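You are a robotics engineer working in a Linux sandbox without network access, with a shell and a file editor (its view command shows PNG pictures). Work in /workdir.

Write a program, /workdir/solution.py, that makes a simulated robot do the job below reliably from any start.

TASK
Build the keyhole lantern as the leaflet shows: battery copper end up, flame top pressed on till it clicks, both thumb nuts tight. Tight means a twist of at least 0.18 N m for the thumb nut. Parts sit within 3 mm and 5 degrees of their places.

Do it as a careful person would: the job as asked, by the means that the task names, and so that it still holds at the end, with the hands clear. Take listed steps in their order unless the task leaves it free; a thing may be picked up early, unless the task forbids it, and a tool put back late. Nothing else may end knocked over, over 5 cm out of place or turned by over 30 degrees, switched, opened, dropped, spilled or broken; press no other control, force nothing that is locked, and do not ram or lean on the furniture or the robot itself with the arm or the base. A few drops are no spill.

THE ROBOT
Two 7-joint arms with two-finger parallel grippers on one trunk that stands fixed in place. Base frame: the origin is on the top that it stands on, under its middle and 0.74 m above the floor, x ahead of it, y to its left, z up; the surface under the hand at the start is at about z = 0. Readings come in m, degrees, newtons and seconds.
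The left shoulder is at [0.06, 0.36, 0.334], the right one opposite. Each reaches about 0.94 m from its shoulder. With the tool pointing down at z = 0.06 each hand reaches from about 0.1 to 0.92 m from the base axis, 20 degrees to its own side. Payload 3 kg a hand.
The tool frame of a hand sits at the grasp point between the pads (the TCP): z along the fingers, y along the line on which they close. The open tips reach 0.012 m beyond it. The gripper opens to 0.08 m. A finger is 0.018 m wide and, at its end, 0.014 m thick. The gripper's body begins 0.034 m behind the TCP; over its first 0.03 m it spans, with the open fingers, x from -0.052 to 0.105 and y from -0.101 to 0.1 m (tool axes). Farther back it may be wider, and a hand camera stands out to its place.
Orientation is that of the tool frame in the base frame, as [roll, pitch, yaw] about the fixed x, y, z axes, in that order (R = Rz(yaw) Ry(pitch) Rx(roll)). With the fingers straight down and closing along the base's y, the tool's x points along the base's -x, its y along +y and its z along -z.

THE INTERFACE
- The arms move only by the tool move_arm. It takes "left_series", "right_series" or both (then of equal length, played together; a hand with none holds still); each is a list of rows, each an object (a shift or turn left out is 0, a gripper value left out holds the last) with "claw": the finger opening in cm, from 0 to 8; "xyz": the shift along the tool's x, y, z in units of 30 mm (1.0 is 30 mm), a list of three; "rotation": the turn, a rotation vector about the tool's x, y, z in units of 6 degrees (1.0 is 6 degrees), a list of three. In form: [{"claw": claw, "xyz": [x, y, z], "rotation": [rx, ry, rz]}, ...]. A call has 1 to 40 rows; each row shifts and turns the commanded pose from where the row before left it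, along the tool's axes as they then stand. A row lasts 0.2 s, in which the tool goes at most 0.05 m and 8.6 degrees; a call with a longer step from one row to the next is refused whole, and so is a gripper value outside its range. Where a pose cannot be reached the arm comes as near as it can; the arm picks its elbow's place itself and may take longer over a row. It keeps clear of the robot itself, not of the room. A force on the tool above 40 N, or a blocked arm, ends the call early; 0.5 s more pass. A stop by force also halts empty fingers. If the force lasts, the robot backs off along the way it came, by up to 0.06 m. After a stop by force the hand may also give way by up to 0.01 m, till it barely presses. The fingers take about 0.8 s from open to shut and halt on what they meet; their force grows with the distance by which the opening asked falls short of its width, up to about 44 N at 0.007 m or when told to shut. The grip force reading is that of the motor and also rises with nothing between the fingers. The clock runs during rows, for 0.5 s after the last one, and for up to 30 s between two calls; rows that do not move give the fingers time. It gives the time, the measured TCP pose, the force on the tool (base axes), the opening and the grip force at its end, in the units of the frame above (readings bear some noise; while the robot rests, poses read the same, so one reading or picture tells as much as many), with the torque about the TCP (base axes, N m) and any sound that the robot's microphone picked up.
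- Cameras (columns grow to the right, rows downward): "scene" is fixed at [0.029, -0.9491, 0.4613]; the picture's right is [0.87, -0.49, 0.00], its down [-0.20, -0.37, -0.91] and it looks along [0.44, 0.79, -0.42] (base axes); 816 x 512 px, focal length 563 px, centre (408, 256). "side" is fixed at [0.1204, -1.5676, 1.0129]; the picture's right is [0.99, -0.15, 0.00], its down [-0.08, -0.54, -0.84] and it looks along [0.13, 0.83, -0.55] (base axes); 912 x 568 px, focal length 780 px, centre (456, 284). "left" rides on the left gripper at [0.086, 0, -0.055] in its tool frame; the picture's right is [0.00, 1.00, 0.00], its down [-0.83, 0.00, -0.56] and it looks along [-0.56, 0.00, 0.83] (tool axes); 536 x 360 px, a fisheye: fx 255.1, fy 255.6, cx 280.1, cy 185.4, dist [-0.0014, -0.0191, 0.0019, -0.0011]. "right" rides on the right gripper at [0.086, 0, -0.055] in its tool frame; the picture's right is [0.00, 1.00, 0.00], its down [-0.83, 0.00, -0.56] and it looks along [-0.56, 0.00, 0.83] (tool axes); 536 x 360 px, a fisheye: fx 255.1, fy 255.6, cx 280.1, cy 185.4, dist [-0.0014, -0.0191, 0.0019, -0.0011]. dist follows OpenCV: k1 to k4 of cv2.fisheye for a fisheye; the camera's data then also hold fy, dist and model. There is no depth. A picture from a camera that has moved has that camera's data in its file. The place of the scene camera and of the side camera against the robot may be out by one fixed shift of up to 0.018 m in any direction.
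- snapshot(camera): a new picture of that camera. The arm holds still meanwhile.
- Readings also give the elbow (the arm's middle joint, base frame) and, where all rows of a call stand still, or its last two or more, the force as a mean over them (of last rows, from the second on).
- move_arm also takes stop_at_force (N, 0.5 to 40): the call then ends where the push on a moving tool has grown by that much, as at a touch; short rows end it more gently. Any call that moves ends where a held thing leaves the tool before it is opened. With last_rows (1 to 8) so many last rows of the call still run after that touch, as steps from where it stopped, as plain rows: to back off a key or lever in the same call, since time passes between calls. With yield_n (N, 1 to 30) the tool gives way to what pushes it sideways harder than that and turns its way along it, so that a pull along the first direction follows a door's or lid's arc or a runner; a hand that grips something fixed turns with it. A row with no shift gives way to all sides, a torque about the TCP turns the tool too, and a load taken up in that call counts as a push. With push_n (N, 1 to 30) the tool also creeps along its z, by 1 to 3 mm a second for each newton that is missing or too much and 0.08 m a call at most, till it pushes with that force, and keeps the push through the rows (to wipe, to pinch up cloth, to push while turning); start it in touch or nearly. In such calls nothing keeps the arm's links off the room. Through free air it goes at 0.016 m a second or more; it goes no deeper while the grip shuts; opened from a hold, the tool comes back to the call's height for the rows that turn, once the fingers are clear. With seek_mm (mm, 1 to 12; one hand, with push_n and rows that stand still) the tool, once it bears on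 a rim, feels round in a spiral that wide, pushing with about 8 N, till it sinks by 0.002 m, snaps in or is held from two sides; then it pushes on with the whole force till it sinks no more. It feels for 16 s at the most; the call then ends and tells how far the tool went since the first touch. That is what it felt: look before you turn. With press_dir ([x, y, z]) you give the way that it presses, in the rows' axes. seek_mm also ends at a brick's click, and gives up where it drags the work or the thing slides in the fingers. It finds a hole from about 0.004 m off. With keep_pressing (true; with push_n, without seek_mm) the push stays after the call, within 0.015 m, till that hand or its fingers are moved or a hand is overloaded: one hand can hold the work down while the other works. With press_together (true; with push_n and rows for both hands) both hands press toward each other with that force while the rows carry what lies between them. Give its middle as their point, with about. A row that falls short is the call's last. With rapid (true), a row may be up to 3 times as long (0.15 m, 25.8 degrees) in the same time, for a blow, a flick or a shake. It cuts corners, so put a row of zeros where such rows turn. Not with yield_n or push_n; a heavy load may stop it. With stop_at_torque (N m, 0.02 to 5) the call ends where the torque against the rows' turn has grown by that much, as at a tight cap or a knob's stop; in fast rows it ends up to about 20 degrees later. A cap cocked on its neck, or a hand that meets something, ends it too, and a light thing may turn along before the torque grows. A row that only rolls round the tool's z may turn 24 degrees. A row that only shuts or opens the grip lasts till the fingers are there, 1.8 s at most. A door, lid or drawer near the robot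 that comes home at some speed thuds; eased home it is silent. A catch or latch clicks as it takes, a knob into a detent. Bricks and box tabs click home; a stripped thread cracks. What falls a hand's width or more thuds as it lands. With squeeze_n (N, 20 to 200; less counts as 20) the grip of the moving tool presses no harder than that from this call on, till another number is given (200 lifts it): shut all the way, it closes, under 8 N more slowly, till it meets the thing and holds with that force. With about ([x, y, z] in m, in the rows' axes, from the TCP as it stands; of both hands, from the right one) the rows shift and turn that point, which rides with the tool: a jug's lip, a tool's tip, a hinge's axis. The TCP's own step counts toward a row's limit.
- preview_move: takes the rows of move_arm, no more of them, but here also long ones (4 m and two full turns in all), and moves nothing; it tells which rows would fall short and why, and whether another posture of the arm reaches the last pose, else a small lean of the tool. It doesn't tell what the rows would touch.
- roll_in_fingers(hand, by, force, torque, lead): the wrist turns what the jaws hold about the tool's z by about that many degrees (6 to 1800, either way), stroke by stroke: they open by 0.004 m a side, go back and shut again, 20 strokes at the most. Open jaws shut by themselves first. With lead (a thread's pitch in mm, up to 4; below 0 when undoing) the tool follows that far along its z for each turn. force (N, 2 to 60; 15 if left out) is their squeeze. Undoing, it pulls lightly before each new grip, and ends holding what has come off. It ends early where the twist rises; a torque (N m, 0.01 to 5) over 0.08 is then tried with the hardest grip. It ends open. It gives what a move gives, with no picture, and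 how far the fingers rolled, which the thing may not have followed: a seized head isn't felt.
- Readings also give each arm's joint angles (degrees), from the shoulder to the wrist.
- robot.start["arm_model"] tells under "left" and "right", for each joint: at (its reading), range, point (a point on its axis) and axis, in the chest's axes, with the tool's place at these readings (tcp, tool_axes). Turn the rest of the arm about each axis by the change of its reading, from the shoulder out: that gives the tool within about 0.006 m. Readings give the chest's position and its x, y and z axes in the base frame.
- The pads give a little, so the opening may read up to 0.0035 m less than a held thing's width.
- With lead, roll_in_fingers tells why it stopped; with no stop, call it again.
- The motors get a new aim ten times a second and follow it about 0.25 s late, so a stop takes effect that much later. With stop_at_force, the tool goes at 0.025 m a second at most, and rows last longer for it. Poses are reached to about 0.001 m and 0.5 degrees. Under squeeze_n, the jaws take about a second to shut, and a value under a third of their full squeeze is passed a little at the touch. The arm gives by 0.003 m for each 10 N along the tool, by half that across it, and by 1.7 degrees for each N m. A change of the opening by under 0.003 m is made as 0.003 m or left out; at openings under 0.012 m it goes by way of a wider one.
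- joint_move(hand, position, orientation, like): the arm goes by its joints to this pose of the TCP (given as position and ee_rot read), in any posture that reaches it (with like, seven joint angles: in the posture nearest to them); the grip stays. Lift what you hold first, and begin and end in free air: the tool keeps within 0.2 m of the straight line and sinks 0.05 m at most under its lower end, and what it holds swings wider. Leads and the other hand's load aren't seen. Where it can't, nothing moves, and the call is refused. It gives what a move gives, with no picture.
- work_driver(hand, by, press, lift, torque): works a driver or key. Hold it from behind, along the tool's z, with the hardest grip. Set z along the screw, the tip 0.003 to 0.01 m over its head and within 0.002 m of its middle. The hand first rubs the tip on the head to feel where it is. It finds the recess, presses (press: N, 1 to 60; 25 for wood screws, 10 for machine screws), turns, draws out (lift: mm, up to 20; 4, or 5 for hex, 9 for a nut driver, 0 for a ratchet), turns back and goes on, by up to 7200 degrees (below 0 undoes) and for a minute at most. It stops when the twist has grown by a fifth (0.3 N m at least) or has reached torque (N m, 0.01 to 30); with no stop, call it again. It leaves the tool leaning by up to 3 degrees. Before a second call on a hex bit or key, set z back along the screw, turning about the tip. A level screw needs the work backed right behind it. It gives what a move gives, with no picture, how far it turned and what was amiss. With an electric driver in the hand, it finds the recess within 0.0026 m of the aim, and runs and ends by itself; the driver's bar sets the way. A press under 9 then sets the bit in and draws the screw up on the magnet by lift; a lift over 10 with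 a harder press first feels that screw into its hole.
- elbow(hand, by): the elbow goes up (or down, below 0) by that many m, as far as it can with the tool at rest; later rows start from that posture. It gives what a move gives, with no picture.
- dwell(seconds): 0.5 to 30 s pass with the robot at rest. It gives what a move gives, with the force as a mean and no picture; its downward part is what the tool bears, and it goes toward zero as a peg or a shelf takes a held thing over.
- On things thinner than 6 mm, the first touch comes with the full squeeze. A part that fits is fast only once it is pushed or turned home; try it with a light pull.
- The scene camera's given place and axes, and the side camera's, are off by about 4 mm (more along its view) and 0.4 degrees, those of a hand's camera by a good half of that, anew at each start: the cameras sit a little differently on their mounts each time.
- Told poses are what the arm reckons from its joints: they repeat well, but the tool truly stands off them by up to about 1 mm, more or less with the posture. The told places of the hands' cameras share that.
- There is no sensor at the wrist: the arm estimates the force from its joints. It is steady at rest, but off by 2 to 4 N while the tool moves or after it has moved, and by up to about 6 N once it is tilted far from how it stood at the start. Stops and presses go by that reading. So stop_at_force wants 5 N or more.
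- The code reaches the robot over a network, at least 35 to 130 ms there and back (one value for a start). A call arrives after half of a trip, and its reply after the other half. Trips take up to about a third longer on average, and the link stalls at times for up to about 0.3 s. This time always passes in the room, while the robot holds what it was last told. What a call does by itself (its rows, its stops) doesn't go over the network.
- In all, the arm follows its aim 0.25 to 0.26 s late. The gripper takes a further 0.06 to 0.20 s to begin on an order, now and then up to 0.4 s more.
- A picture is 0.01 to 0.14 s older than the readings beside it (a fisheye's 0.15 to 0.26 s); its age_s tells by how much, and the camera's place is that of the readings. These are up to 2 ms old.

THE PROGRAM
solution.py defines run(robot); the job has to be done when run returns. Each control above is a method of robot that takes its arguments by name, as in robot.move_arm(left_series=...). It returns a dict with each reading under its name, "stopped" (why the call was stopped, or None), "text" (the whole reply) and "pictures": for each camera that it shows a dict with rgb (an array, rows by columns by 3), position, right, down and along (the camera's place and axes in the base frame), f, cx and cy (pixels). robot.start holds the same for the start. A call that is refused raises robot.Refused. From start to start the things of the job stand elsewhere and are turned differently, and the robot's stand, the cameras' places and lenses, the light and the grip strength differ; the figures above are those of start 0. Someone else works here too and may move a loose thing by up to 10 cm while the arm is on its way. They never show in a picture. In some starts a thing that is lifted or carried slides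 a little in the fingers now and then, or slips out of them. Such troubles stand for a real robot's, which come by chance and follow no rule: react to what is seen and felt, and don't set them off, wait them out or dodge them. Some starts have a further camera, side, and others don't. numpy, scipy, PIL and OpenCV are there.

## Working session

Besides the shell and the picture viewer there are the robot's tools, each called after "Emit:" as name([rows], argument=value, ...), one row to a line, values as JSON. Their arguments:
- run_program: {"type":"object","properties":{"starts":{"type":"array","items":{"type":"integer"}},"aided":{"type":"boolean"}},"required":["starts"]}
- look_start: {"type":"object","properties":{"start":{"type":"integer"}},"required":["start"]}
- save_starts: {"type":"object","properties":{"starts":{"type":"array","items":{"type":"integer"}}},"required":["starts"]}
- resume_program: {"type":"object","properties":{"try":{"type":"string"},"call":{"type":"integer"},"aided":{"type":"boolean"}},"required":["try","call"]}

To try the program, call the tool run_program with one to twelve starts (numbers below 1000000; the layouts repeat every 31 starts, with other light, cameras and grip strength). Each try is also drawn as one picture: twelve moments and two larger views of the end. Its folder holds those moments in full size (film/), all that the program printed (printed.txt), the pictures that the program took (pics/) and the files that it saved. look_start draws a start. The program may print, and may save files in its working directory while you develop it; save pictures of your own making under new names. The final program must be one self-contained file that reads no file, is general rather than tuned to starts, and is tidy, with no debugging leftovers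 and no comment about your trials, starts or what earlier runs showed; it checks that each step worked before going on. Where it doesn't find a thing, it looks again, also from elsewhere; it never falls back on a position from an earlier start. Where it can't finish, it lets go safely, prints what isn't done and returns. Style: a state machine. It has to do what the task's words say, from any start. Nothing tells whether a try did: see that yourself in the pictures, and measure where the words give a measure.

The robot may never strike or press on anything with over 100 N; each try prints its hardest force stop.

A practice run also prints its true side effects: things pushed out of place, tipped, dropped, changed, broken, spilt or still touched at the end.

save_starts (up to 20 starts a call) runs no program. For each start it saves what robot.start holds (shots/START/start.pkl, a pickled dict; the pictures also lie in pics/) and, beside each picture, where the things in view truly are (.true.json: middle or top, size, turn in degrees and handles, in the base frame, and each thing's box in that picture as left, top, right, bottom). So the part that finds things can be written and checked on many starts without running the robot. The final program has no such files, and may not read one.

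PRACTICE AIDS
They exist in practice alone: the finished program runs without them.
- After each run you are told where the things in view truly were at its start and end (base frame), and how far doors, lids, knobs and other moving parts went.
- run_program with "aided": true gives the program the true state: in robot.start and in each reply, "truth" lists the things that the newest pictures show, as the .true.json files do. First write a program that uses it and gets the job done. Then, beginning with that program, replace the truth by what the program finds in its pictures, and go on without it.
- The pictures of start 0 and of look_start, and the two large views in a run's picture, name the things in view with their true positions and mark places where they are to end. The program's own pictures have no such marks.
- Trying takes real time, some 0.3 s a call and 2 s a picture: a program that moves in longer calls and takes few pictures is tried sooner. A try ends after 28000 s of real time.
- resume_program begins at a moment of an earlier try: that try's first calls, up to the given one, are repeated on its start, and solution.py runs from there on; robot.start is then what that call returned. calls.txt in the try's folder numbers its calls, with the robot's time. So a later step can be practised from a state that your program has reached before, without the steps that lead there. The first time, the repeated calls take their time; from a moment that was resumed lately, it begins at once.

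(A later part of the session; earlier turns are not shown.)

View /tmp/o.png

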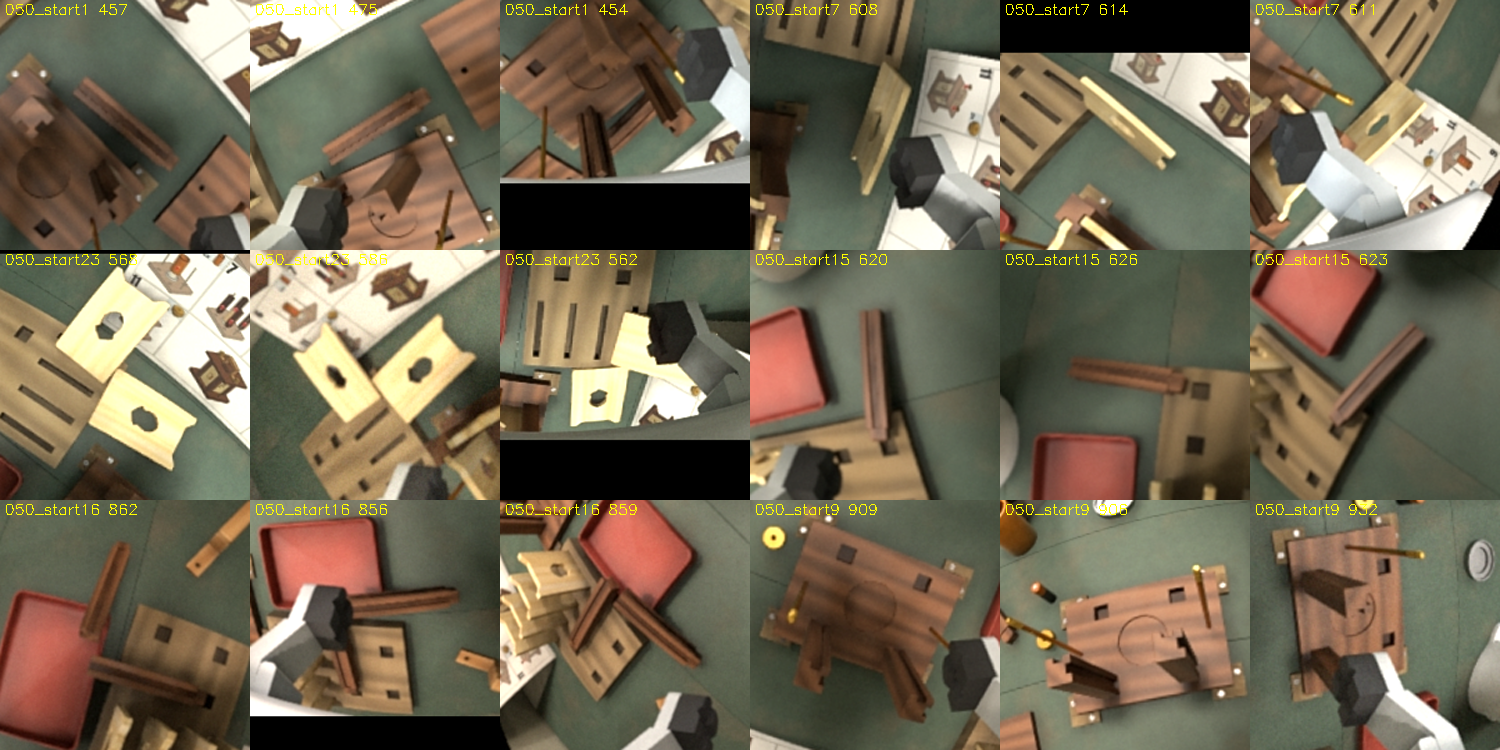

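```bash
cd /workdir && for s in 15 16 23; do echo "=== $s"; grep -E "plan |TROUBLE|inspected|stance|width" runs/050_start$s/log.txt | cut -c1-140 | sed -n '/DROPPED/,$p' | grep -v "inspected 0.[0-2]" | head -42; done
```

```text
=== 15
[60 106s] TROUBLE DROPPED ON PURPOSE
[104 191s]    stance 34 48 (441.8,369.8,51.4) yaw -99.7 lean 105.5
[104 191s]    inspected 0.56 (441.8,369.8,51.4) yaw -99.7 lean 105.5 TRUE-est [ 1.4  0.4 -2.2] yaw -2.3 tilt 104 z [0.0, 0.059]
[105 193s] plan post left (507.7,355.4,34.4) yaw 167.4 lean 161.1 53.7
[117 220s]    width 0.0239 43.9 [-2.   0.6  1.7]
[134 243s] plan post 1 left (437.1,430.0,142.1) yaw 177.0 lean 180.0 0.6
[146 264s]    width 0.0239 43.8 [-1.6  0.8  1.1]
[167 289s] plan handle right (415.5,66.0,48.3) yaw -102.0 lean 180.0 0.7
[182 313s]    width 0.0221 44.6 [-1.5  0.6  1. ]
[200 337s] plan post 2 left (357.1,431.3,144.0) yaw -91.9 lean 165.0 1.6
[213 361s]    width 0.0239 43.8 [-0.6  1.3  1.8]
[217 365s] TROUBLE DROPPED ON PURPOSE
[260 451s]    stance 0 35 (340.5,425.9,40.5) yaw -102.9 lean 101.5
[260 451s]    inspected 0.42 (340.5,425.9,40.5) yaw -102.9 lean 101.5 TRUE-est [0.7 2.6 1.8] yaw 3.9 tilt 103 z [0.0, 0.056]
[261 453s] plan post 2 left (356.1,371.3,143.5) yaw 179.2 lean 165.0 1.3
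[273 480s]    width 0.0239 43.3 [-0.6  1.5  0.4]
[277 484s] TROUBLE DROPPED ON PURPOSE
[320 569s]    stance 24 40 (188.4,456.2,8.8) yaw -99.5 lean 76.9
[320 569s]    stance 40 64 (188.6,456.3,8.8) yaw 163.8 lean 76.9
[320 569s]    stance 64 66 (340.7,431.5,44.5) yaw -99.6 lean 103.1
[320 569s]    inspected 0.54 (340.7,431.5,44.5) yaw -99.6 lean 103.1 TRUE-est [ 0.6  0.1 -0.2] yaw 0.6 tilt 103 z [0.0, 0.056]
[321 571s] plan post 2 left (355.7,372.0,144.3) yaw 178.5 lean 165.0 1.3
[333 601s]    width 0.0239 43.6 [1.5 1.4 0.1]
[354 626s] plan post 3 left (552.4,592.8,16.6) yaw 97.8 lean 150.0 13.8
[367 654s]    width 0.0239 44.1 [-0.5 -1.4 -0.6]
[389 683s] TROUBLE no way found to bring the post 4
[433 781s]    stance 31 47 (188.2,456.6,8.4) yaw -100.9 lean 77.7
[433 781s]    stance 47 70 (188.1,456.5,8.4) yaw 164.1 lean 77.7
[433 781s]    inspected 0.53 (188.1,456.5,8.4) yaw 164.1 lean 77.7 TRUE-est [14.6 -0.6  4.2] yaw -263.1 tilt 103 z [0.0, 0.056]
[434 783s] TROUBLE no way found to bring the post 4
[479 885s]    stance 33 48 (201.5,456.0,12.3) yaw -100.5 lean 77.8
[479 885s]    stance 48 67 (201.9,455.8,12.3) yaw 173.2 lean 77.8
[479 885s]    inspected 0.51 (201.9,455.8,12.3) yaw 173.2 lean 77.8 TRUE-est [0.9 0.4 0.5] yaw -272.2 tilt 103 z [0.0, 0.056]
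[480 887s] TROUBLE no way found to bring the post 4
[527 985s]    stance 59 66 (341.4,432.1,44.8) yaw 175.4 lean 103.0
[527 985s]    stance 66 84 (341.4,432.1,44.8) yaw -99.1 lean 103.0
[527 985s]    inspected 0.57 (341.4,432.1,44.8) yaw -99.1 lean 103.0 TRUE-est [-0.1 -0.6 -0.5] yaw 0.1 tilt 103 z [0.0, 0.056]
[528 987s] TROUBLE no way found to bring the post 4
[569 1081s]    stance 29 44 (188.2,456.5,8.8) yaw -100.6 lean 77.6
[569 1081s]    stance 44 68 (188.3,456.5,8.7) yaw 164.9 lean 77.6
[569 1081s]    inspected 0.52 (188.3,456.5,8.7) yaw 164.9 lean 77.6 TRUE-est [14.4 -0.9  3.7] yaw -263.9 tilt 103 z [0.0, 0.056]
[570 1084s] TROUBLE no way found to bring the post 4
=== 16
[124 198s] TROUBLE DROPPED ON PURPOSE
[175 295s]    stance 14 20 (524.7,315.6,45.4) yaw 79.7 lean 92.7
[175 295s]    stance 20 22 (525.0,315.3,45.4) yaw 87.9 lean 92.7
[175 295s]    stance 22 22 (369.3,341.9,37.8) yaw 79.3 lean 87.3
[175 295s]    stance 22 22 (368.4,341.3,37.8) yaw -91.8 lean 87.3
[175 295s]    inspected 0.47 (368.4,341.3,37.8) yaw -91.8 lean 87.3 TRUE-est [-10.4   7.4  -1.2] yaw -9.2 tilt 88 z [0.026, 0.054]
[176 297s] plan post 2 left (445.7,396.6,142.2) yaw -105.3 lean 180.0 0.5
[188 323s]    width 0.0241 26.3 [-3.2 -0.3  0.2]
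[192 326s] TROUBLE DROPPED ON PURPOSE
[236 412s]    inspected 0.38 (390.5,514.5,9.8) yaw -96.4 lean 70.7 TRUE-est [-1.  -0.4 -0.6] yaw 176.4 tilt 70 z [-0.004, 0.069]
[242 418s]    inspected 0.32 (353.9,369.2,74.0) yaw -83.0 lean 116.5 TRUE-est [ 2.4 16.5 -8.8] yaw 163.0 tilt 70 z [-0.004, 0.069]
[273 459s] plan post 2 left (524.2,377.5,141.8) yaw -102.9 lean 180.0 0.5
[285 482s]    width 0.0241 25.7 [-0.5  2.9  0.9]
[289 486s] TROUBLE DROPPED ON PURPOSE
[333 571s]    stance 40 50 (565.2,538.3,11.5) yaw 79.9 lean 81.4
[333 571s]    stance 50 63 (565.1,537.5,11.5) yaw -17.3 lean 81.4
[333 571s]    stance 63 63 (518.1,388.4,35.1) yaw 79.9 lean 98.6
[333 571s]    inspected 0.73 (518.1,388.4,35.1) yaw 79.9 lean 98.6 TRUE-est [ 1.5 11.6 -0.4] yaw -8.9 tilt 100 z [0.0, 0.048]
[339 578s]    inspected 0.37 (390.5,515.5,10.9) yaw -95.1 lean 71.2 TRUE-est [-1.  -1.3 -1.2] yaw 175.1 tilt 70 z [-0.004, 0.069]
[370 612s] plan post left (529.9,426.1,32.1) yaw -108.2 lean 141.4 43.4
[376 640s]    stance 25 25 (515.1,389.8,35.7) yaw 161.6 lean 97.4
[376 640s]    stance 25 25 (565.0,538.6,15.2) yaw 82.7 lean 82.6
[377 642s] plan post left (523.9,416.4,34.9) yaw 72.5 lean 149.9 16.0
[383 662s]    stance 46 47 (563.8,534.7,15.7) yaw -18.3 lean 80.8
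[383 662s]    stance 47 47 (514.1,386.6,41.0) yaw 161.7 lean 99.2
[384 664s] plan post left (536.1,452.2,32.8) yaw -109.5 lean 140.8 42.2
[390 690s]    stance 37 38 (563.9,535.6,13.8) yaw -18.2 lean 80.2
[390 690s]    stance 38 38 (563.9,535.6,13.8) yaw 80.3 lean 80.2
[391 692s] plan post left (523.3,414.1,38.8) yaw 72.9 lean 144.8 14.6
[397 712s]    stance 47 47 (562.9,532.4,14.0) yaw -18.2 lean 79.8
[397 712s]    stance 47 47 (513.5,384.7,42.0) yaw 161.8 lean 100.2
[398 715s] plan post left (535.3,450.1,32.6) yaw -109.4 lean 139.8 42.2
[410 748s]    width 0.0241 26.3 [-1.6  0.3 -0.9]
[427 769s] plan post left (366.2,611.3,16.4) yaw -97.6 lean 135.0 13.7
[439 794s]    width 0.0241 25.6 [-0.8 -0.1 -1.8]
[456 819s] plan post 2 left (340.0,559.9,130.3) yaw 29.9 lean 180.0 0.7
[462 831s]    stance 32 52 (339.8,559.5,-0.0) yaw -150.7 lean 0.0
[462 831s]    stance 52 62 (339.8,559.5,-0.0) yaw 119.4 lean 0.0
[463 834s] plan post 2 left (339.7,559.5,130.0) yaw 119.4 lean 180.0 0.7
[475 853s]    width 0.0241 26.1 [-0.4  3.   0.6]
[496 878s] TROUBLE no way found to bring the post 3
[538 966s]    inspected 0.37 (390.3,515.5,10.8) yaw -96.5 lean 71.0 TRUE-est [-0.9 -0.3 -1.2] yaw 176.5 tilt 70 z [-0.004, 0.069]
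=== 23
[260 390s] TROUBLE DROPPED ON PURPOSE
[304 471s]    inspected 0.46 (478.5,120.8,3.9) yaw -173.7 lean 90.0 TRUE-est [-2.5 -1.2 14.1] yaw 0.7 tilt 102 z [0.0, 0.035]
[305 473s] plan panel 2 right (468.7,169.7,123.3) yaw -89.9 lean 180.0 1.8
[317 490s]    width 0.007 24.0 [0.1 0.5 1.3]
[338 518s] plan panel 3 left (515.2,170.4,124.2) yaw 90.2 lean 178.0 1.0
[353 543s]    width 0.007 24.0 [1.2 0.5 0.4]
[358 548s] TROUBLE DROPPED ON PURPOSE
[399 631s]    inspected 0.65 (475.1,120.3,29.1) yaw -173.5 lean 99.3 TRUE-est [ 0.5 -1.6 -0.8] yaw 0.5 tilt 102 z [0.0, 0.035]
[400 632s] TROUBLE no way found to bring the panel 3
[438 692s] TROUBLE no way found to bring the panel 3
[475 756s] TROUBLE no way found to bring the panel 3
[511 835s] TROUBLE no way found to bring the panel 3
[549 898s] TROUBLE no way found to bring the panel 3
[586 960s] TROUBLE no way found to bring the panel 3
```

```bash
cd /workdir && ls && cat build.sh && wc -l src/*.py && ls /tmp/src_* -d && diff -r /tmp/src_048 src | wc -l
```

```text
build.sh
dev
pics
runs
shots
solution.py
src
start0
view
#!/bin/bash
# usage: build.sh final | build.sh [extra dev file ...]
cd /workdir
if [ "$1" = final ]; then cat src/*.py | grep -v '^\s*dbg(' > solution.py; else cat src/*.py dev/dbg.py "$@" > solution.py; fi
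python3 -m py_compile solution.py && rm -rf __pycache__
   287 src/10_geometry.py
   174 src/20_shapes.py
   149 src/25_kit.py
   293 src/30_vision.py
    86 src/35_search.py
   273 src/38_world.py
   223 src/40_arms.py
   431 src/60_planning.py
   525 src/70_builder.py
  2441 total
/tmp/src_037
/tmp/src_038
/tmp/src_039
/tmp/src_042
/tmp/src_043
/tmp/src_046
/tmp/src_048
169
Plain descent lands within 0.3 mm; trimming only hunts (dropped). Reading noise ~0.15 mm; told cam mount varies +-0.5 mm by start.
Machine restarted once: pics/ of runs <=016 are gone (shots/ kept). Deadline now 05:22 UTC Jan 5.
SLIP seen (run 017 start 6): post slid 4.7 mm down during carry. dev/edit.py: sub(), between(). dev/looks.py: load_looks(run), crop, refit.
```

```bash
cd /workdir && diff -r /tmp/src_048 src
```

```text
diff -r /tmp/src_048/10_geometry.py src/10_geometry.py
269a270,274
>     @property
>     def propped(self):
>         """Whether it has flat sides, and yet rests on none of them."""
>         return bool(self.kind.symmetry) and np.abs(self.pose[2, :3]).max() < np.cos(np.radians(1))
> 
diff -r /tmp/src_048/20_shapes.py src/20_shapes.py
35a36,46
> def pad_frame(tool):
>     """A frame between the pads, with its y across them and its z as upright as that allows."""
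>     pads = tool[:3, 1]
>     return pose(tool[:3, 3], unit(np.array([np.cross(pads, UP), pads, UP - pads * pads[2]])).T)
> 
> 
> def drawn_up(tool, way):
>     """The tool's pose once it has slid up along what lies between the pads."""
>     return shift(*way * pad_frame(tool)[:3, 2]) @ tool
> 
> 
diff -r /tmp/src_048/25_kit.py src/25_kit.py
27c27
<     holds: tuple = ()           # the first for when it is upright, the last for when it has fallen over
---
>     holds: tuple = ()           # the first for when it is upright, the last for when it lies flat
78,80c78,80
<             symmetry=1, count=4, leans=(90, 79, 101))
< PANEL = Kind('panel', panel_shape(), (Hold(8, (116,)), Hold(78.4, (110, 90), (90,))),
<              symmetry=2, count=4, leans=(90, 79, 101), stands=False)
---
>             symmetry=1, count=4, leans=(90,))
> PANEL = Kind('panel', panel_shape(), (Hold(8, (116,)), Hold(8, (122,)), Hold(78.4, (110, 90), (90,))),
>              symmetry=2, count=4, leans=(90,), stands=False)
diff -r /tmp/src_048/30_vision.py src/30_vision.py
257,262d256
< def pad_frame(tool):
<     """A frame between the pads, with its y across them and its z as upright as that allows."""
<     pads = tool[:3, 1]
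<     return pose(tool[:3, 3], unit(np.array([np.cross(pads, UP), pads, UP - pads * pads[2]])).T)
< 
< 
diff -r /tmp/src_048/38_world.py src/38_world.py
6a7
> PROPPED = spread(5, 5)
73c74
<         return all(np.mean(other.gap(cores) < (-4 * MM if other is self.base else 0)) < 0.25 for other in self.things[1:])
---
>         return all(np.mean(other.gap(cores) < (-4 * MM if other is self.base else 0)) < 0.25 for other in self.things[1:] + self.walls)
97c98
<             borne = abs(self.ground(kind.middle(where)) - height) < MM
---
>             borne = model.propped or abs(self.ground(kind.middle(where)) - height) < MM
101c102
<             model = Thing(kind.shape, raised(kind.lying(stance), height))
---
>             model = Thing(kind.shape, raised(kind.lying(stance), height), kind)
103c104
<             yield from overhead.places(model, yaws, 2 if height else 4, allowed)
---
>             yield from overhead.places(model, yaws, 2 if height and not model.propped else 4, allowed)
110c111
<             fit([thing], views, self.things, [resting(thing, freedom)], (4, 3, 2))
---
>             fit([thing], views, self.things, [resting(thing, freedom)], (8, 6, 4, 3, 2) if freedom is PROPPED else (4, 3, 2))
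118,119c119,120
<         before = thing.pose
<         fit([thing], views, self.things, [resting(thing, spread((3, 3, 0.7), (0.05, 0.05, 2)))], (8, 4, 2))
---
>         before, freedom = thing.pose, LEANING if thing.propped else spread((3, 3, 0.7), (0.05, 0.05, 2))
>         fit([thing], views, self.things, [resting(thing, freedom)], (8, 4, 2))
133,134c134,136
<         if kind in (POST, PANEL) and not thing.fallen:
<             return [thing.pose @ stance for stance in kind.tipped([0])[1:]]
---
>         if thing.propped or kind in (POST, PANEL) and not thing.fallen:
>             middle = shift(*kind.middle(np.eye(4)))
>             return [thing.pose @ middle @ stance @ inverse(middle) for stance in kind.tipped([0, 180][:1 + thing.fallen])[1:]]
159c161
<         """Looks for one more thing of the kind: in the rack, at the step's seat, standing, fallen, or on another thing."""
---
>         """Looks for one more thing of the kind: in the rack, at the step's seat, standing, lying or propped on something."""
170,172c172,178
<         stages = ((slots, self.CERTAIN), (self.candidates(kind, [upright], overhead), self.CERTAIN),
<                   (self.candidates(kind, [upright], overhead, tops), self.CERTAIN if kind.count < 4 else self.SURE),
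<                   (self.candidates(kind, fallen, overhead), self.PLAIN), (self.candidates(kind, fallen, overhead, tops), 0))
---
>         slants = [kind.tipped([angle])[0] for angle in range(8, 121, 8) if kind.holds and kind.symmetry]
>         stages = ((slots, RESTING, self.CERTAIN),
>                   (self.candidates(kind, [upright], overhead), RESTING, self.CERTAIN),
>                   (self.candidates(kind, [upright], overhead, tops), RESTING, self.CERTAIN if kind.count < 4 else self.SURE),
>                   (self.candidates(kind, fallen, overhead), RESTING, self.PLAIN),
>                   (self.candidates(kind, fallen, overhead, tops), RESTING, self.PLAIN),
>                   (self.candidates(kind, slants, overhead, (0.0, 24 * MM)), PROPPED, 0))
174,175c180,181
<         for poses, enough in stages:
<             finds = [self.best_of(kind, [where], views) for where in poses]
---
>         for poses, freedom, enough in stages:
>             finds = [self.best_of(kind, [where], views, freedom) for where in poses]
diff -r /tmp/src_048/60_planning.py src/60_planning.py
105c105
<                     above = max(self.hand_cost(raised(visit.tool, up), opening) for up in (0.02, 0.04, 0.06))
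---
>                     above = max(self.hand_cost(drawn_up(visit.tool, up), opening) for up in (0.02, 0.04, 0.06))
191,192c191,192
<     floor = transform(part.pose, part.shape.hull)[:, 2].min() + hold.clearance * MM
<     return raised(tool, max(tool[2, 3] - 12 * MM, floor) - tip_height(tool))
---
>     floor = transform(part.pose, part.shape.hull)[:, 2].min() + (hold.clearance + abs(tool[2, 1]) * (hold.width / 2 + 20)) * MM
>     return drawn_up(tool, max(tool[2, 3] - 12 * MM, floor) - tip_height(tool))
195,197c195,197
< def grasps(part):
<     """The proper ways to hold the part, upright ones first."""
<     hold, twins, unturned = part.kind.holds[-1 if part.fallen else 0], part.kind.twins(part.pose), 90 * (lean(part.pose) > 110)
---
> def grasps(part, hold, drawback):
>     """The proper ways to take the part in that hold, upright ones first."""
>     twins, unturned = part.kind.twins(part.pose), 90 * (lean(part.pose) > 110)
203c203
<             if abs(tool[2, 1]) < 0.12 and lean(tool) > 180 - STEEPEST:
---
>             if (part.propped or abs(tool[2, 1]) < 0.12) and lean(tool) > 180 - STEEPEST:
208c208
<             cost = (slant / 20) ** 2 + (roll / 5) ** 2 + rank
---
>             cost = (slant / 20) ** 2 + (roll / 5) ** 2 + rank + drawback
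257,258c257,261
<     best, rough = None, not part.kind.symmetry and 20 < lean(part.pose) < 160 and (not goal or goal.bearings)
<     for grasp, room in itertools.product([*grasps(part), *(pinches(part) if rough else ())], rooms):
---
>     holds = part.kind.holds if part.propped else [part.kind.holds[-1 if part.fallen else 0]]
>     best, ways = None, [grasp for rank, hold in enumerate(holds) for grasp in grasps(part, hold, 4 * rank)]
>     if not part.kind.symmetry and 20 < lean(part.pose) < 160 and (not goal or goal.bearings):
>         ways += pinches(part)
>     for grasp, room in itertools.product(ways, rooms):
345c348
<         """A plan for moving out a part that has fallen on the lantern or that the step would shut in, if there is one."""
---
>         """A plan for moving out a part that has fallen on or against something, or that the step would shut in."""
350c353
<             if not self.world.is_movable(part) or distance(part.pose, ahead.base.pose) > self.NEAR:
---
>             if not self.world.is_movable(part):
352c355
<             if self.world.is_over_base(part):
---
>             if self.world.is_over_base(part) or part.propped and lean(part.pose) > 10:
356c359
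<             elif part.kind is step.kind or cheapest_plan(later, part, None, None, 3.0):
---
>             elif part.kind is step.kind or distance(part.pose, ahead.base.pose) > self.NEAR or cheapest_plan(later, part, None, None, 3.0):
diff -r /tmp/src_048/70_builder.py src/70_builder.py
199c199
<         arm.move(plan.pick.knee, raised(plan.pick.tool, 0.05))
---
>         arm.move(plan.pick.knee, drawn_up(plan.pick.tool, 0.05))
217c217
<         arm.move(raised(part.pose @ plan.reach, 0.045))
---
>         arm.move(drawn_up(part.pose @ plan.reach, 0.045))
219c219
<             if arm.feel(raised(part.pose @ plan.reach, height)) and distance(arm.tool, part.pose @ plan.reach) > 2 * MM:
---
>             if arm.feel(drawn_up(part.pose @ plan.reach, height)) and distance(arm.tool, part.pose @ plan.reach) > 2 * MM:
431c431,432
<         arm.grip(plan.opening(4), squeeze_n=200)
---
>         eased = raised(arm.aim, max((arm.tool - arm.aim)[2, 3], 0))
>         arm.play([eased], plan.opening(4), squeeze_n=200)
```

```bash
cd /workdir && cat src/20_shapes.py src/25_kit.py
```

```text
# ---------------------------------------------------------------- the hand and the kit

OPEN = 0.08
FINGER_SOLIDS = 8   # the first so many solids of a hand's shape are its fingers
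SIDES = (-1, 1)


@cache
def jaws_shape(opening):
    """The fingers and the palm, which are all that a hand's camera sees of its own hand."""
    inner = opening / MM / 2
    sections = ((18, 0, 14.5, (-7, 12)), (20, 4, 18, (-11.5, -7)), (20, 5, 21, (-16, -11.5)), (21, 8, 26.5, (-34, -16)))
    fingers = [box(width, (side * (inner + near), side * (inner + far)), z)
               for side in (-1, 1) for width, near, far, z in sections]
    shape = Shape(*fingers, box(48, 204, (-62, -34)))
    lines = ((9, (1, 9.25), (14.1, 9.25)), (9, (9.2, -3), (9.2, 8)), (9, (14.1, -3), (14.1, 8)),
             (10.5, (13.7, -6), (25.05, -22.7)), (10.5, (25.05, -23), (25.05, -29)))
    for side, (x, *ends) in itertools.product(SIDES, lines):
        shape.path([(x, side * (inner + y), z) for y, z in ends])
    return shape


@cache
def hand_shape(opening):
    camera = [box((28, 78), 14, (-102, -66)), box((74, 113), 32, (-86, -57)), box((86, 105), 32, (-57, -49))]
    return Shape(*jaws_shape(opening).solids, *camera, box(62, 204, (-122, -62)), box((-53, -28), 32, (-84, -46)),
                 drum(92, (-290, -105)), box(56, 184, (-158, -112)))


def tip_height(tool):
    return transform(tool, [(side * 9 * MM, 0, 12 * MM) for side in SIDES])[:, 2].min()


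def pad_frame(tool):
    """A frame between the pads, with its y across them and its z as upright as that allows."""
    pads = tool[:3, 1]
    return pose(tool[:3, 3], unit(np.array([np.cross(pads, UP), pads, UP - pads * pads[2]])).T)


def drawn_up(tool, way):
    """The tool's pose once it has slid up along what lies between the pads."""
    return shift(*way * pad_frame(tool)[:3, 2]) @ tool


DECK, ROD_X, ROD_TOP, SOCKET = 22.0, 78.0, 178.0, 47.0


def stand_shape():
    """The column between the arms, and the arms' feet."""
    column = [drum(100, (0, 46)), box(50, 50, (46, 90)), box((-90, 77), 52, (88, 115)), box((-30, 48), 32, (115, 170)),
              box((-75, 15), 32, (170, 260)), box((-135, -25), 32, (260, 400))]
    feet = [solid for y in (-360, 360) for solid in (
        drum(140, (0, 80), x=60, y=y), drum(122, (80, 300), x=60, y=y), box((-95, 50), (y - 95, y + 95), (0, 100)))]
    return Shape(*column, *feet)


def bench_shape():
    """The wall and the bench top, about the middle of the leaflet's lower edge."""
    shape = Shape(box((194, 400), 3000, (-100, 1500)))
    shape.path([(0, -210.5, 1), (0, 210.5, 1), (147, 210.5, 266.5), (147, -210.5, 266.5)], closed=True)
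    for side in SIDES:
        shape.path([(194, side * 280, 0), (194, side * 560, 0)]).path([(-250, side * 638, 0), (100, side * 638, 0)])
    return shape


def base_shape():
    rods = [drum(5.5, (DECK, ROD_TOP), x=side * ROD_X) for side in SIDES]
    cleats = [box((i * 62, i * 108), (j * 38, j * 83), (0, 10)) for i in SIDES for j in SIDES]
    shape = Shape(box(190, 140, (0, DECK), 'red wood'), *rods, *cleats).rectangle(190, 140, DECK).circle(60.5, DECK)
    for side in SIDES:
        shape.barrel(5.5, (DECK, 150), x=side * ROD_X).barrel(6, (162, ROD_TOP), x=side * ROD_X)
        shape.circle(6, ROD_TOP - 0.5, x=side * ROD_X)
        for end in SIDES:
            shape.rectangle(18.6, 18.6, DECK, side * SOCKET, end * SOCKET)
    return shape


def dish_shape():
    shape = Shape(drum(59, (0, 4), 'steel'), drum(59, (4, 9.9), 'steel', bore=37), drum(59, (9.9, 15), bore=53))
    for diameter, z in ((59, 0.5), (59, 15), (55, 15), (52.8, 9.9), (38.6, 9.9), (36.6, 4)):
        shape.circle(diameter, z)
    return shape.barrel(59, (0, 15))


def body_shape():
    shape = Shape(drum(36, (0, 4), 'wax'), drum(36, (4, 41.6), 'wax', bore=15))
    return shape.circle(36.2, 0.5).circle(36.3, 41.6).circle(16.8, 41.6).barrel(36.2, (0, 42))


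def battery_shape():
    shape = Shape(drum(14, (0, 33.5), 'black'), drum(14, (33.5, 48.6), 'copper'), drum(5, (48.6, 50.4)))
    return shape.circle(14, 0.3).circle(14, 33.6).circle(14, 48.6).circle(5.1, 50.4).barrel(14, (0, 49))


def flame_shape():
    shape = Shape(drum(36, (0, 14), 'wax', bore=15), drum(36, (14, 20), 'wax'), drum(5, (20, 34), 'amber'), drum(2, (34, 40)))
    shape.circle(36.2, 0.3).circle(15, 0).circle(36.3, 19.8).barrel(36.2, (0, 19))
    return shape.barrel((6.7, 10.8), (21.5, 25.6)).barrel((10.8, 8.5), (25.6, 32)).barrel((8.5, 2.7), (32, 39.5))


def tube_shape():
    shape = Shape(drum(51.2, (0, 97.7), 'amber', bore=45)).barrel(51.3, (0, 98))
    return shape.circle(51.3, 0.3).circle(45, 0).circle(51.3, 97.7).circle(45, 97.7)


def post_shape():
    """Its grooves face +x and +y, and a tenon takes up its lowest 14 mm."""
    face, wall, bottom, length = 11.8, 4.3, 6.9, (14, 144.2)
    section = [(-face, -face), (face, -face), (face, -wall), (bottom, -wall), (bottom, wall), (face, wall),
               (face, face), (wall, face), (wall, bottom), (-wall, bottom), (-wall, face), (-face, face)]
    blocks = (((-face, bottom),) * 2, ((0, face), (-face, -wall)), ((-face, -wall), (0, face)), ((wall, face),) * 2)
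    shape = Shape(*(box(x, y, length, 'dark wood') for x, y in blocks), box(18, 18, (0, 14)))
    for z in length:
        shape.path([(x, y, z) for x, y in section], closed=True)
    for x, y in section:
        if max(abs(x), abs(y)) == face:
            shape.path([(x, y, z) for z in length])
    return shape


def panel_shape():
    half = [(39.2, 2), (39.2, 128.1), (32.1, 128.1), (21.1, 118.1)]
    profile = half + [(-x, z) for x, z in reversed(half)]
    shape = Shape(box(78.4, 7.4, (0, 36), 'pale wood'), box(78.4, 7.4, (90, 118), 'pale wood'), box(78.4, 7.4, (36, 90)),
                  *(box((side * 32, side * 39.2), 7.4, (118, 128)) for side in SIDES))
    for side in SIDES:
        shape.path([(x, side * 3.7, z) for x, z in profile], closed=True)
    for x, z in profile:
        shape.path([(x, -3.7, z), (x, 0, z), (x, 3.7, z)])
    return shape


def roof_shape():
    shape = Shape(box(189.8, 139.2, (0, 12.4), 'red wood'), box(44, 44, (12, 26)), box(38, 38, (26, 29)))
    shape.rectangle(189.8, 139.2, 0).rectangle(189.8, 139.2, 12.4).rectangle(44, 44, 12.4).rectangle(44, 44, 26)
    return shape.circle(7, 12.4, x=-ROD_X).circle(7, 12.4, x=ROD_X)


def handle_shape():
    foot, toe = 7.5, 91.4
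    shape = Shape(box(80, 22, (42, 52.3), 'tan wood'), box(74, 16, (52, 54))).rectangle(80.4, 21.8, 52.3)
    for side in SIDES:
        shape.solids += [box((side * 30.3, side * toe), 22, (0, foot), 'tan wood'), box((side * 30.3, side * 40), 22, (foot, 42))]
        shape.circle(7.6, foot, x=side * 78.4).path([(-30, side * 11, 42), (30, side * 11, 42)])
        for z in (0, foot):
            shape.path([(side * 40, -11, z), (side * toe, -11, z), (side * toe, 11, z), (side * 40, 11, z)])
        for z in (foot, 41.7):
            shape.path([(side * 40, -11, z), (side * 40, 11, z)])
        for x, y in itertools.product((side * 30.3, side * 40), (-11, 11)):
            shape.path([(x, y, foot), (x, y, 42)])
    return shape


def nut_shape():
    shape = Shape(drum(15.3, (0, 7), bore=6), drum(25.5, (7, 16.3), 'brass', bore=6)).barrel(25.85, (7, 16)).barrel(15.5, (0, 7))
    return shape.circle(23.8, 17.1).circle(6.1, 17.1).circle(25.6, 7).circle(15.5, 0).circle(6.1, 0)


def rack_shape():
    return Shape(box(220, 160, (0, 25.6), 'grey wood')).rectangle(220, 160, 25.6).rectangle(220, 160, 0)


def tray_shape():
    shape = Shape(box(160, 104, (0, 3), 'red'))
    for side in SIDES:
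        shape.solids += [box(177, (side * 54, side * 60.5), (3, 30)), box((side * 82, side * 88.5), 121, (3, 30))]
        shape.path([(-70, side * 60.5, 30), (70, side * 60.5, 30)]).path([(side * 88.5, -45, 30), (side * 88.5, 45, 30)])
    return shape


def block_shape():
    return Shape(box(40, 40, (0, 20), 'grey wood')).rectangle(40, 40, 20).rectangle(40, 40, 0).circle(14.5, 20)


@dataclass(frozen=True)
class Hold:
    """Where the fingers can take a part (millimetres)."""
    width: float                # between the pads
    heights: tuple              # of the grasp point on the part, the best first
    facings: tuple = (0,)       # headings of the hand on the part, apart from its symmetry
    rolls: tuple = (0,)         # turns of the hand against the part, which follows as the fingers close
    axis: str = 'x'             # the tool's axis for those turns
    aside: float = 0.0          # how far the grasp point is from the part's middle
    clearance: float = 1.5      # how far the fingertips stay above what the part lies on

    def tool(self, height, facing, pitch):
        """The tool's pose in the part's frame."""
        return shift(self.aside * MM, 0, height * MM) @ hand_down(facing, pitch)

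    def plain(self, pitch=0):
        return self.tool(self.heights[0], self.facings[0], pitch)


@dataclass(frozen=True, eq=False)
class Kind:
    """A sort of thing, with the ways to hold it and the ways in which it may lie."""
    name: str
    shape: Shape
    holds: tuple = ()           # the first for when it is upright, the last for when it lies flat
    symmetry: int = 0           # like looks in one turn about its upright; 0 if round
    count: int = 1
    leans: tuple = ()           # the leans at which it may lie when it has fallen over
    sway: float = 0.0           # how far off a stance it may be let go, and yet settle in it
    stands: bool = True         # whether it can be stood on the bench, or only in the rack
    top: float = 0.0            # millimetres up to its flat top, where a fallen part may come to lie

    @property
    def plain_grip(self):
        return inverse(self.holds[0].plain())

    def twins(self, where):
        """The poses in which it looks and fits as in the given one."""
        return [where @ turn('z', yaw) for yaw in np.arange(0, 360, 360 / (self.symmetry or 48))]

    def tipped(self, leans):
        """The turns that tip it by each of the leans, onto each of its sides."""
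        facings = sorted({facing % (360 / (self.symmetry or 1)) for hold in self.holds[-1:] for facing in hold.facings})
        return [turn('y', angle) @ turn('z', -facing) for angle in leans for facing in facings]

    @property
    def stances(self):
        return [np.eye(4), *self.tipped(self.leans)]

    def middle(self, where):
        """The middle of what shows best of it."""
        heights = self.shape.paint[0][:, 2]
        return transform(where, UP * (heights.min() + heights.max()) / 2)

    def lying(self, stance):
        """The pose in which it touches the bench in that stance, with its middle over the origin."""
        return shift(*-self.middle(stance)[:2], -transform(stance, self.shape.skin)[:, 2].min()) @ stance

    def yaws(self, stance, step):
        """The headings at which it looks different in that stance."""
        return np.arange(0, 360 if 1 < lean(stance) < 179 else 360 / self.symmetry if self.symmetry else 1, step)


ALL_SIDES = (0, 90, 180, 270)
BENCH = Kind('bench', bench_shape(), symmetry=1)
BASE = Kind('base', base_shape(), symmetry=2, top=DECK)
RACK = Kind('rack', rack_shape(), symmetry=2, top=25.6)
TRAY = Kind('tray', tray_shape(), symmetry=2, top=3)
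BLOCK = Kind('block', block_shape(), symmetry=4)
DISH = Kind('dish', dish_shape(), (Hold(59, (17.5,)),), leans=(90, 180), sway=15)
BODY = Kind('candle body', body_shape(), (Hold(36, (32, 38, 21)),), leans=(90, 180), sway=15)
BATTERY = Kind('battery', battery_shape(), (Hold(14, (46, 52, 36)),), leans=(90,))
FLAME = Kind('flame top', flame_shape(), (Hold(36, (16,)),), leans=(90, 130), sway=15)
TUBE = Kind('amber tube', tube_shape(), (Hold(51, (84, 92)),), leans=(90,))
POST = Kind('post', post_shape(), (Hold(24, (130, 141), ALL_SIDES), Hold(24, (130, 100, 70, 40), ALL_SIDES)),
            symmetry=1, count=4, leans=(90,))
PANEL = Kind('panel', panel_shape(), (Hold(8, (116,)), Hold(8, (122,)), Hold(78.4, (110, 90), (90,))),
             symmetry=2, count=4, leans=(90,), stands=False)
ROOF = Kind('roof', roof_shape(), (Hold(44, (26.5,), (90,)),), symmetry=2, top=12.4)
HANDLE = Kind('handle', handle_shape(), (Hold(22, (48, 53), rolls=(0, -7, 7, -14, 14)),
                                         Hold(10, (25,), (90, 270), (0, -20, 20), 'z', aside=35, clearance=7.5)),
              symmetry=2, leans=(90,), sway=15)
NUT = Kind('thumb nut', nut_shape(), (Hold(26, (15,)),), count=2, leans=(90, 180, 45), sway=15)

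LOOSE_KINDS = (ROOF, TRAY, HANDLE, TUBE, POST, PANEL, DISH, BLOCK, BODY, FLAME, NUT, BATTERY)
RACK_DEPTH = 18
RACK_SLOTS = ([(POST, shift(x * MM, y * MM, 12 * MM)) for x in (-24, -84) for y in (-40, 40)]
              + [(PANEL, shift(55 * MM, y * MM, 8 * MM)) for y in (-63, -21, 21, 63)])


@dataclass(frozen=True, eq=False)
class Step:
    """One line of the leaflet: a part and its seat on the base (millimetres)."""
    name: str
    kind: Kind
    place: tuple
    depth: float                # how far it slides, from where it has to fit down to its seat
    yaw: float = 0.0
    guides: tuple = ()          # the steps whose parts take it
    hover: float = 22.0         # the height over that fit from which it is lined up
    aside: float = 0.0          # how far back it is held for a look at the seat that it would hide
    floor: float = 0.0          # how low the fingertips may go; the part slides the rest of the way
    slack: float = 2.0          # how far above its seat it may stop and yet be in
    twist: float = 0.0          # how far the hand can turn to either side to screw it down
    stances: tuple = ()         # the poses on the seat in which it may be let go, if it need not fit
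    bearings: tuple = ()        # where its top had best point if it is left lying

    @property
    def seat(self):
        return shift(*np.multiply(self.place, MM)) @ turn('z', self.yaw)

    def poses(self, seat):
        """The poses in which its part may be let go at the seat."""
        return seat @ np.array(self.stances or self.kind.twins(np.eye(4)))

    def drawback(self, where):
        """What it will cost to go on with a part that is let go in this pose."""
        astray = 30 < lean(where) < 150 and all(abs(wrap(heading(where[:3, 2]) - bearing)) > 12 for bearing in self.bearings)
        return trouble_left(where) + 10 * astray

    def short(self, tool):
        """How far the hand has to stay above the pose that would seat the part."""
        return max(self.floor * MM - tip_height(tool), 0.0)


def trouble_left(where):
    """What it will cost to stand a part up that lies so."""
    return np.interp(lean(where), (0, 20, 30, 120, 150), (0, 2, 13, 20, 40))


def leaflet_steps():
    dish = Step('dish', DISH, (0, 0, 18), 4)
    body = Step('candle body', BODY, (0, 0, 22), 6, guides=(dish,))
    battery = Step('battery', BATTERY, (0, 0, 26), 38, guides=(body,), floor=66, slack=12)
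    flame = Step('flame top', FLAME, (0, 0, 64), 13, guides=(body,), slack=6)
    tube = Step('amber tube', TUBE, (0, 0, 28), 5, guides=(dish,), hover=85)
    corners = [(-1, -1), (1, -1), (1, 1), (-1, 1)]
    posts = [Step(f'post {n + 1}', POST, (i * SOCKET, j * SOCKET, DECK - 14), 14, 90 * n, slack=6)
             for n, (i, j) in enumerate(corners)]
    panels = [Step(f'panel {n + 1}', PANEL, (*np.add(first.place, second.place)[:2] / 2, DECK), 130, 90 * n,
                   guides=(first, second), hover=18, floor=157 if n % 2 else 129, slack=15)
              for n, (first, second) in enumerate(zip(posts, posts[1:] + posts[:1]))]
    roof = Step('roof', ROOF, (0, 0, 152), ROD_TOP - 152, aside=75, slack=6)
    handle = Step('handle', HANDLE, (0, 0, 164), ROD_TOP - 164)
    nuts = [Step(f'thumb nut {n + 1}', NUT, (side * ROD_X, 0, 172), ROD_TOP - 172, 90 - 90 * side, floor=178, slack=1.3, twist=50)
            for n, side in enumerate(SIDES)]
    return [dish, body, battery, flame, tube, *posts, *panels, roof, handle, *nuts]
```

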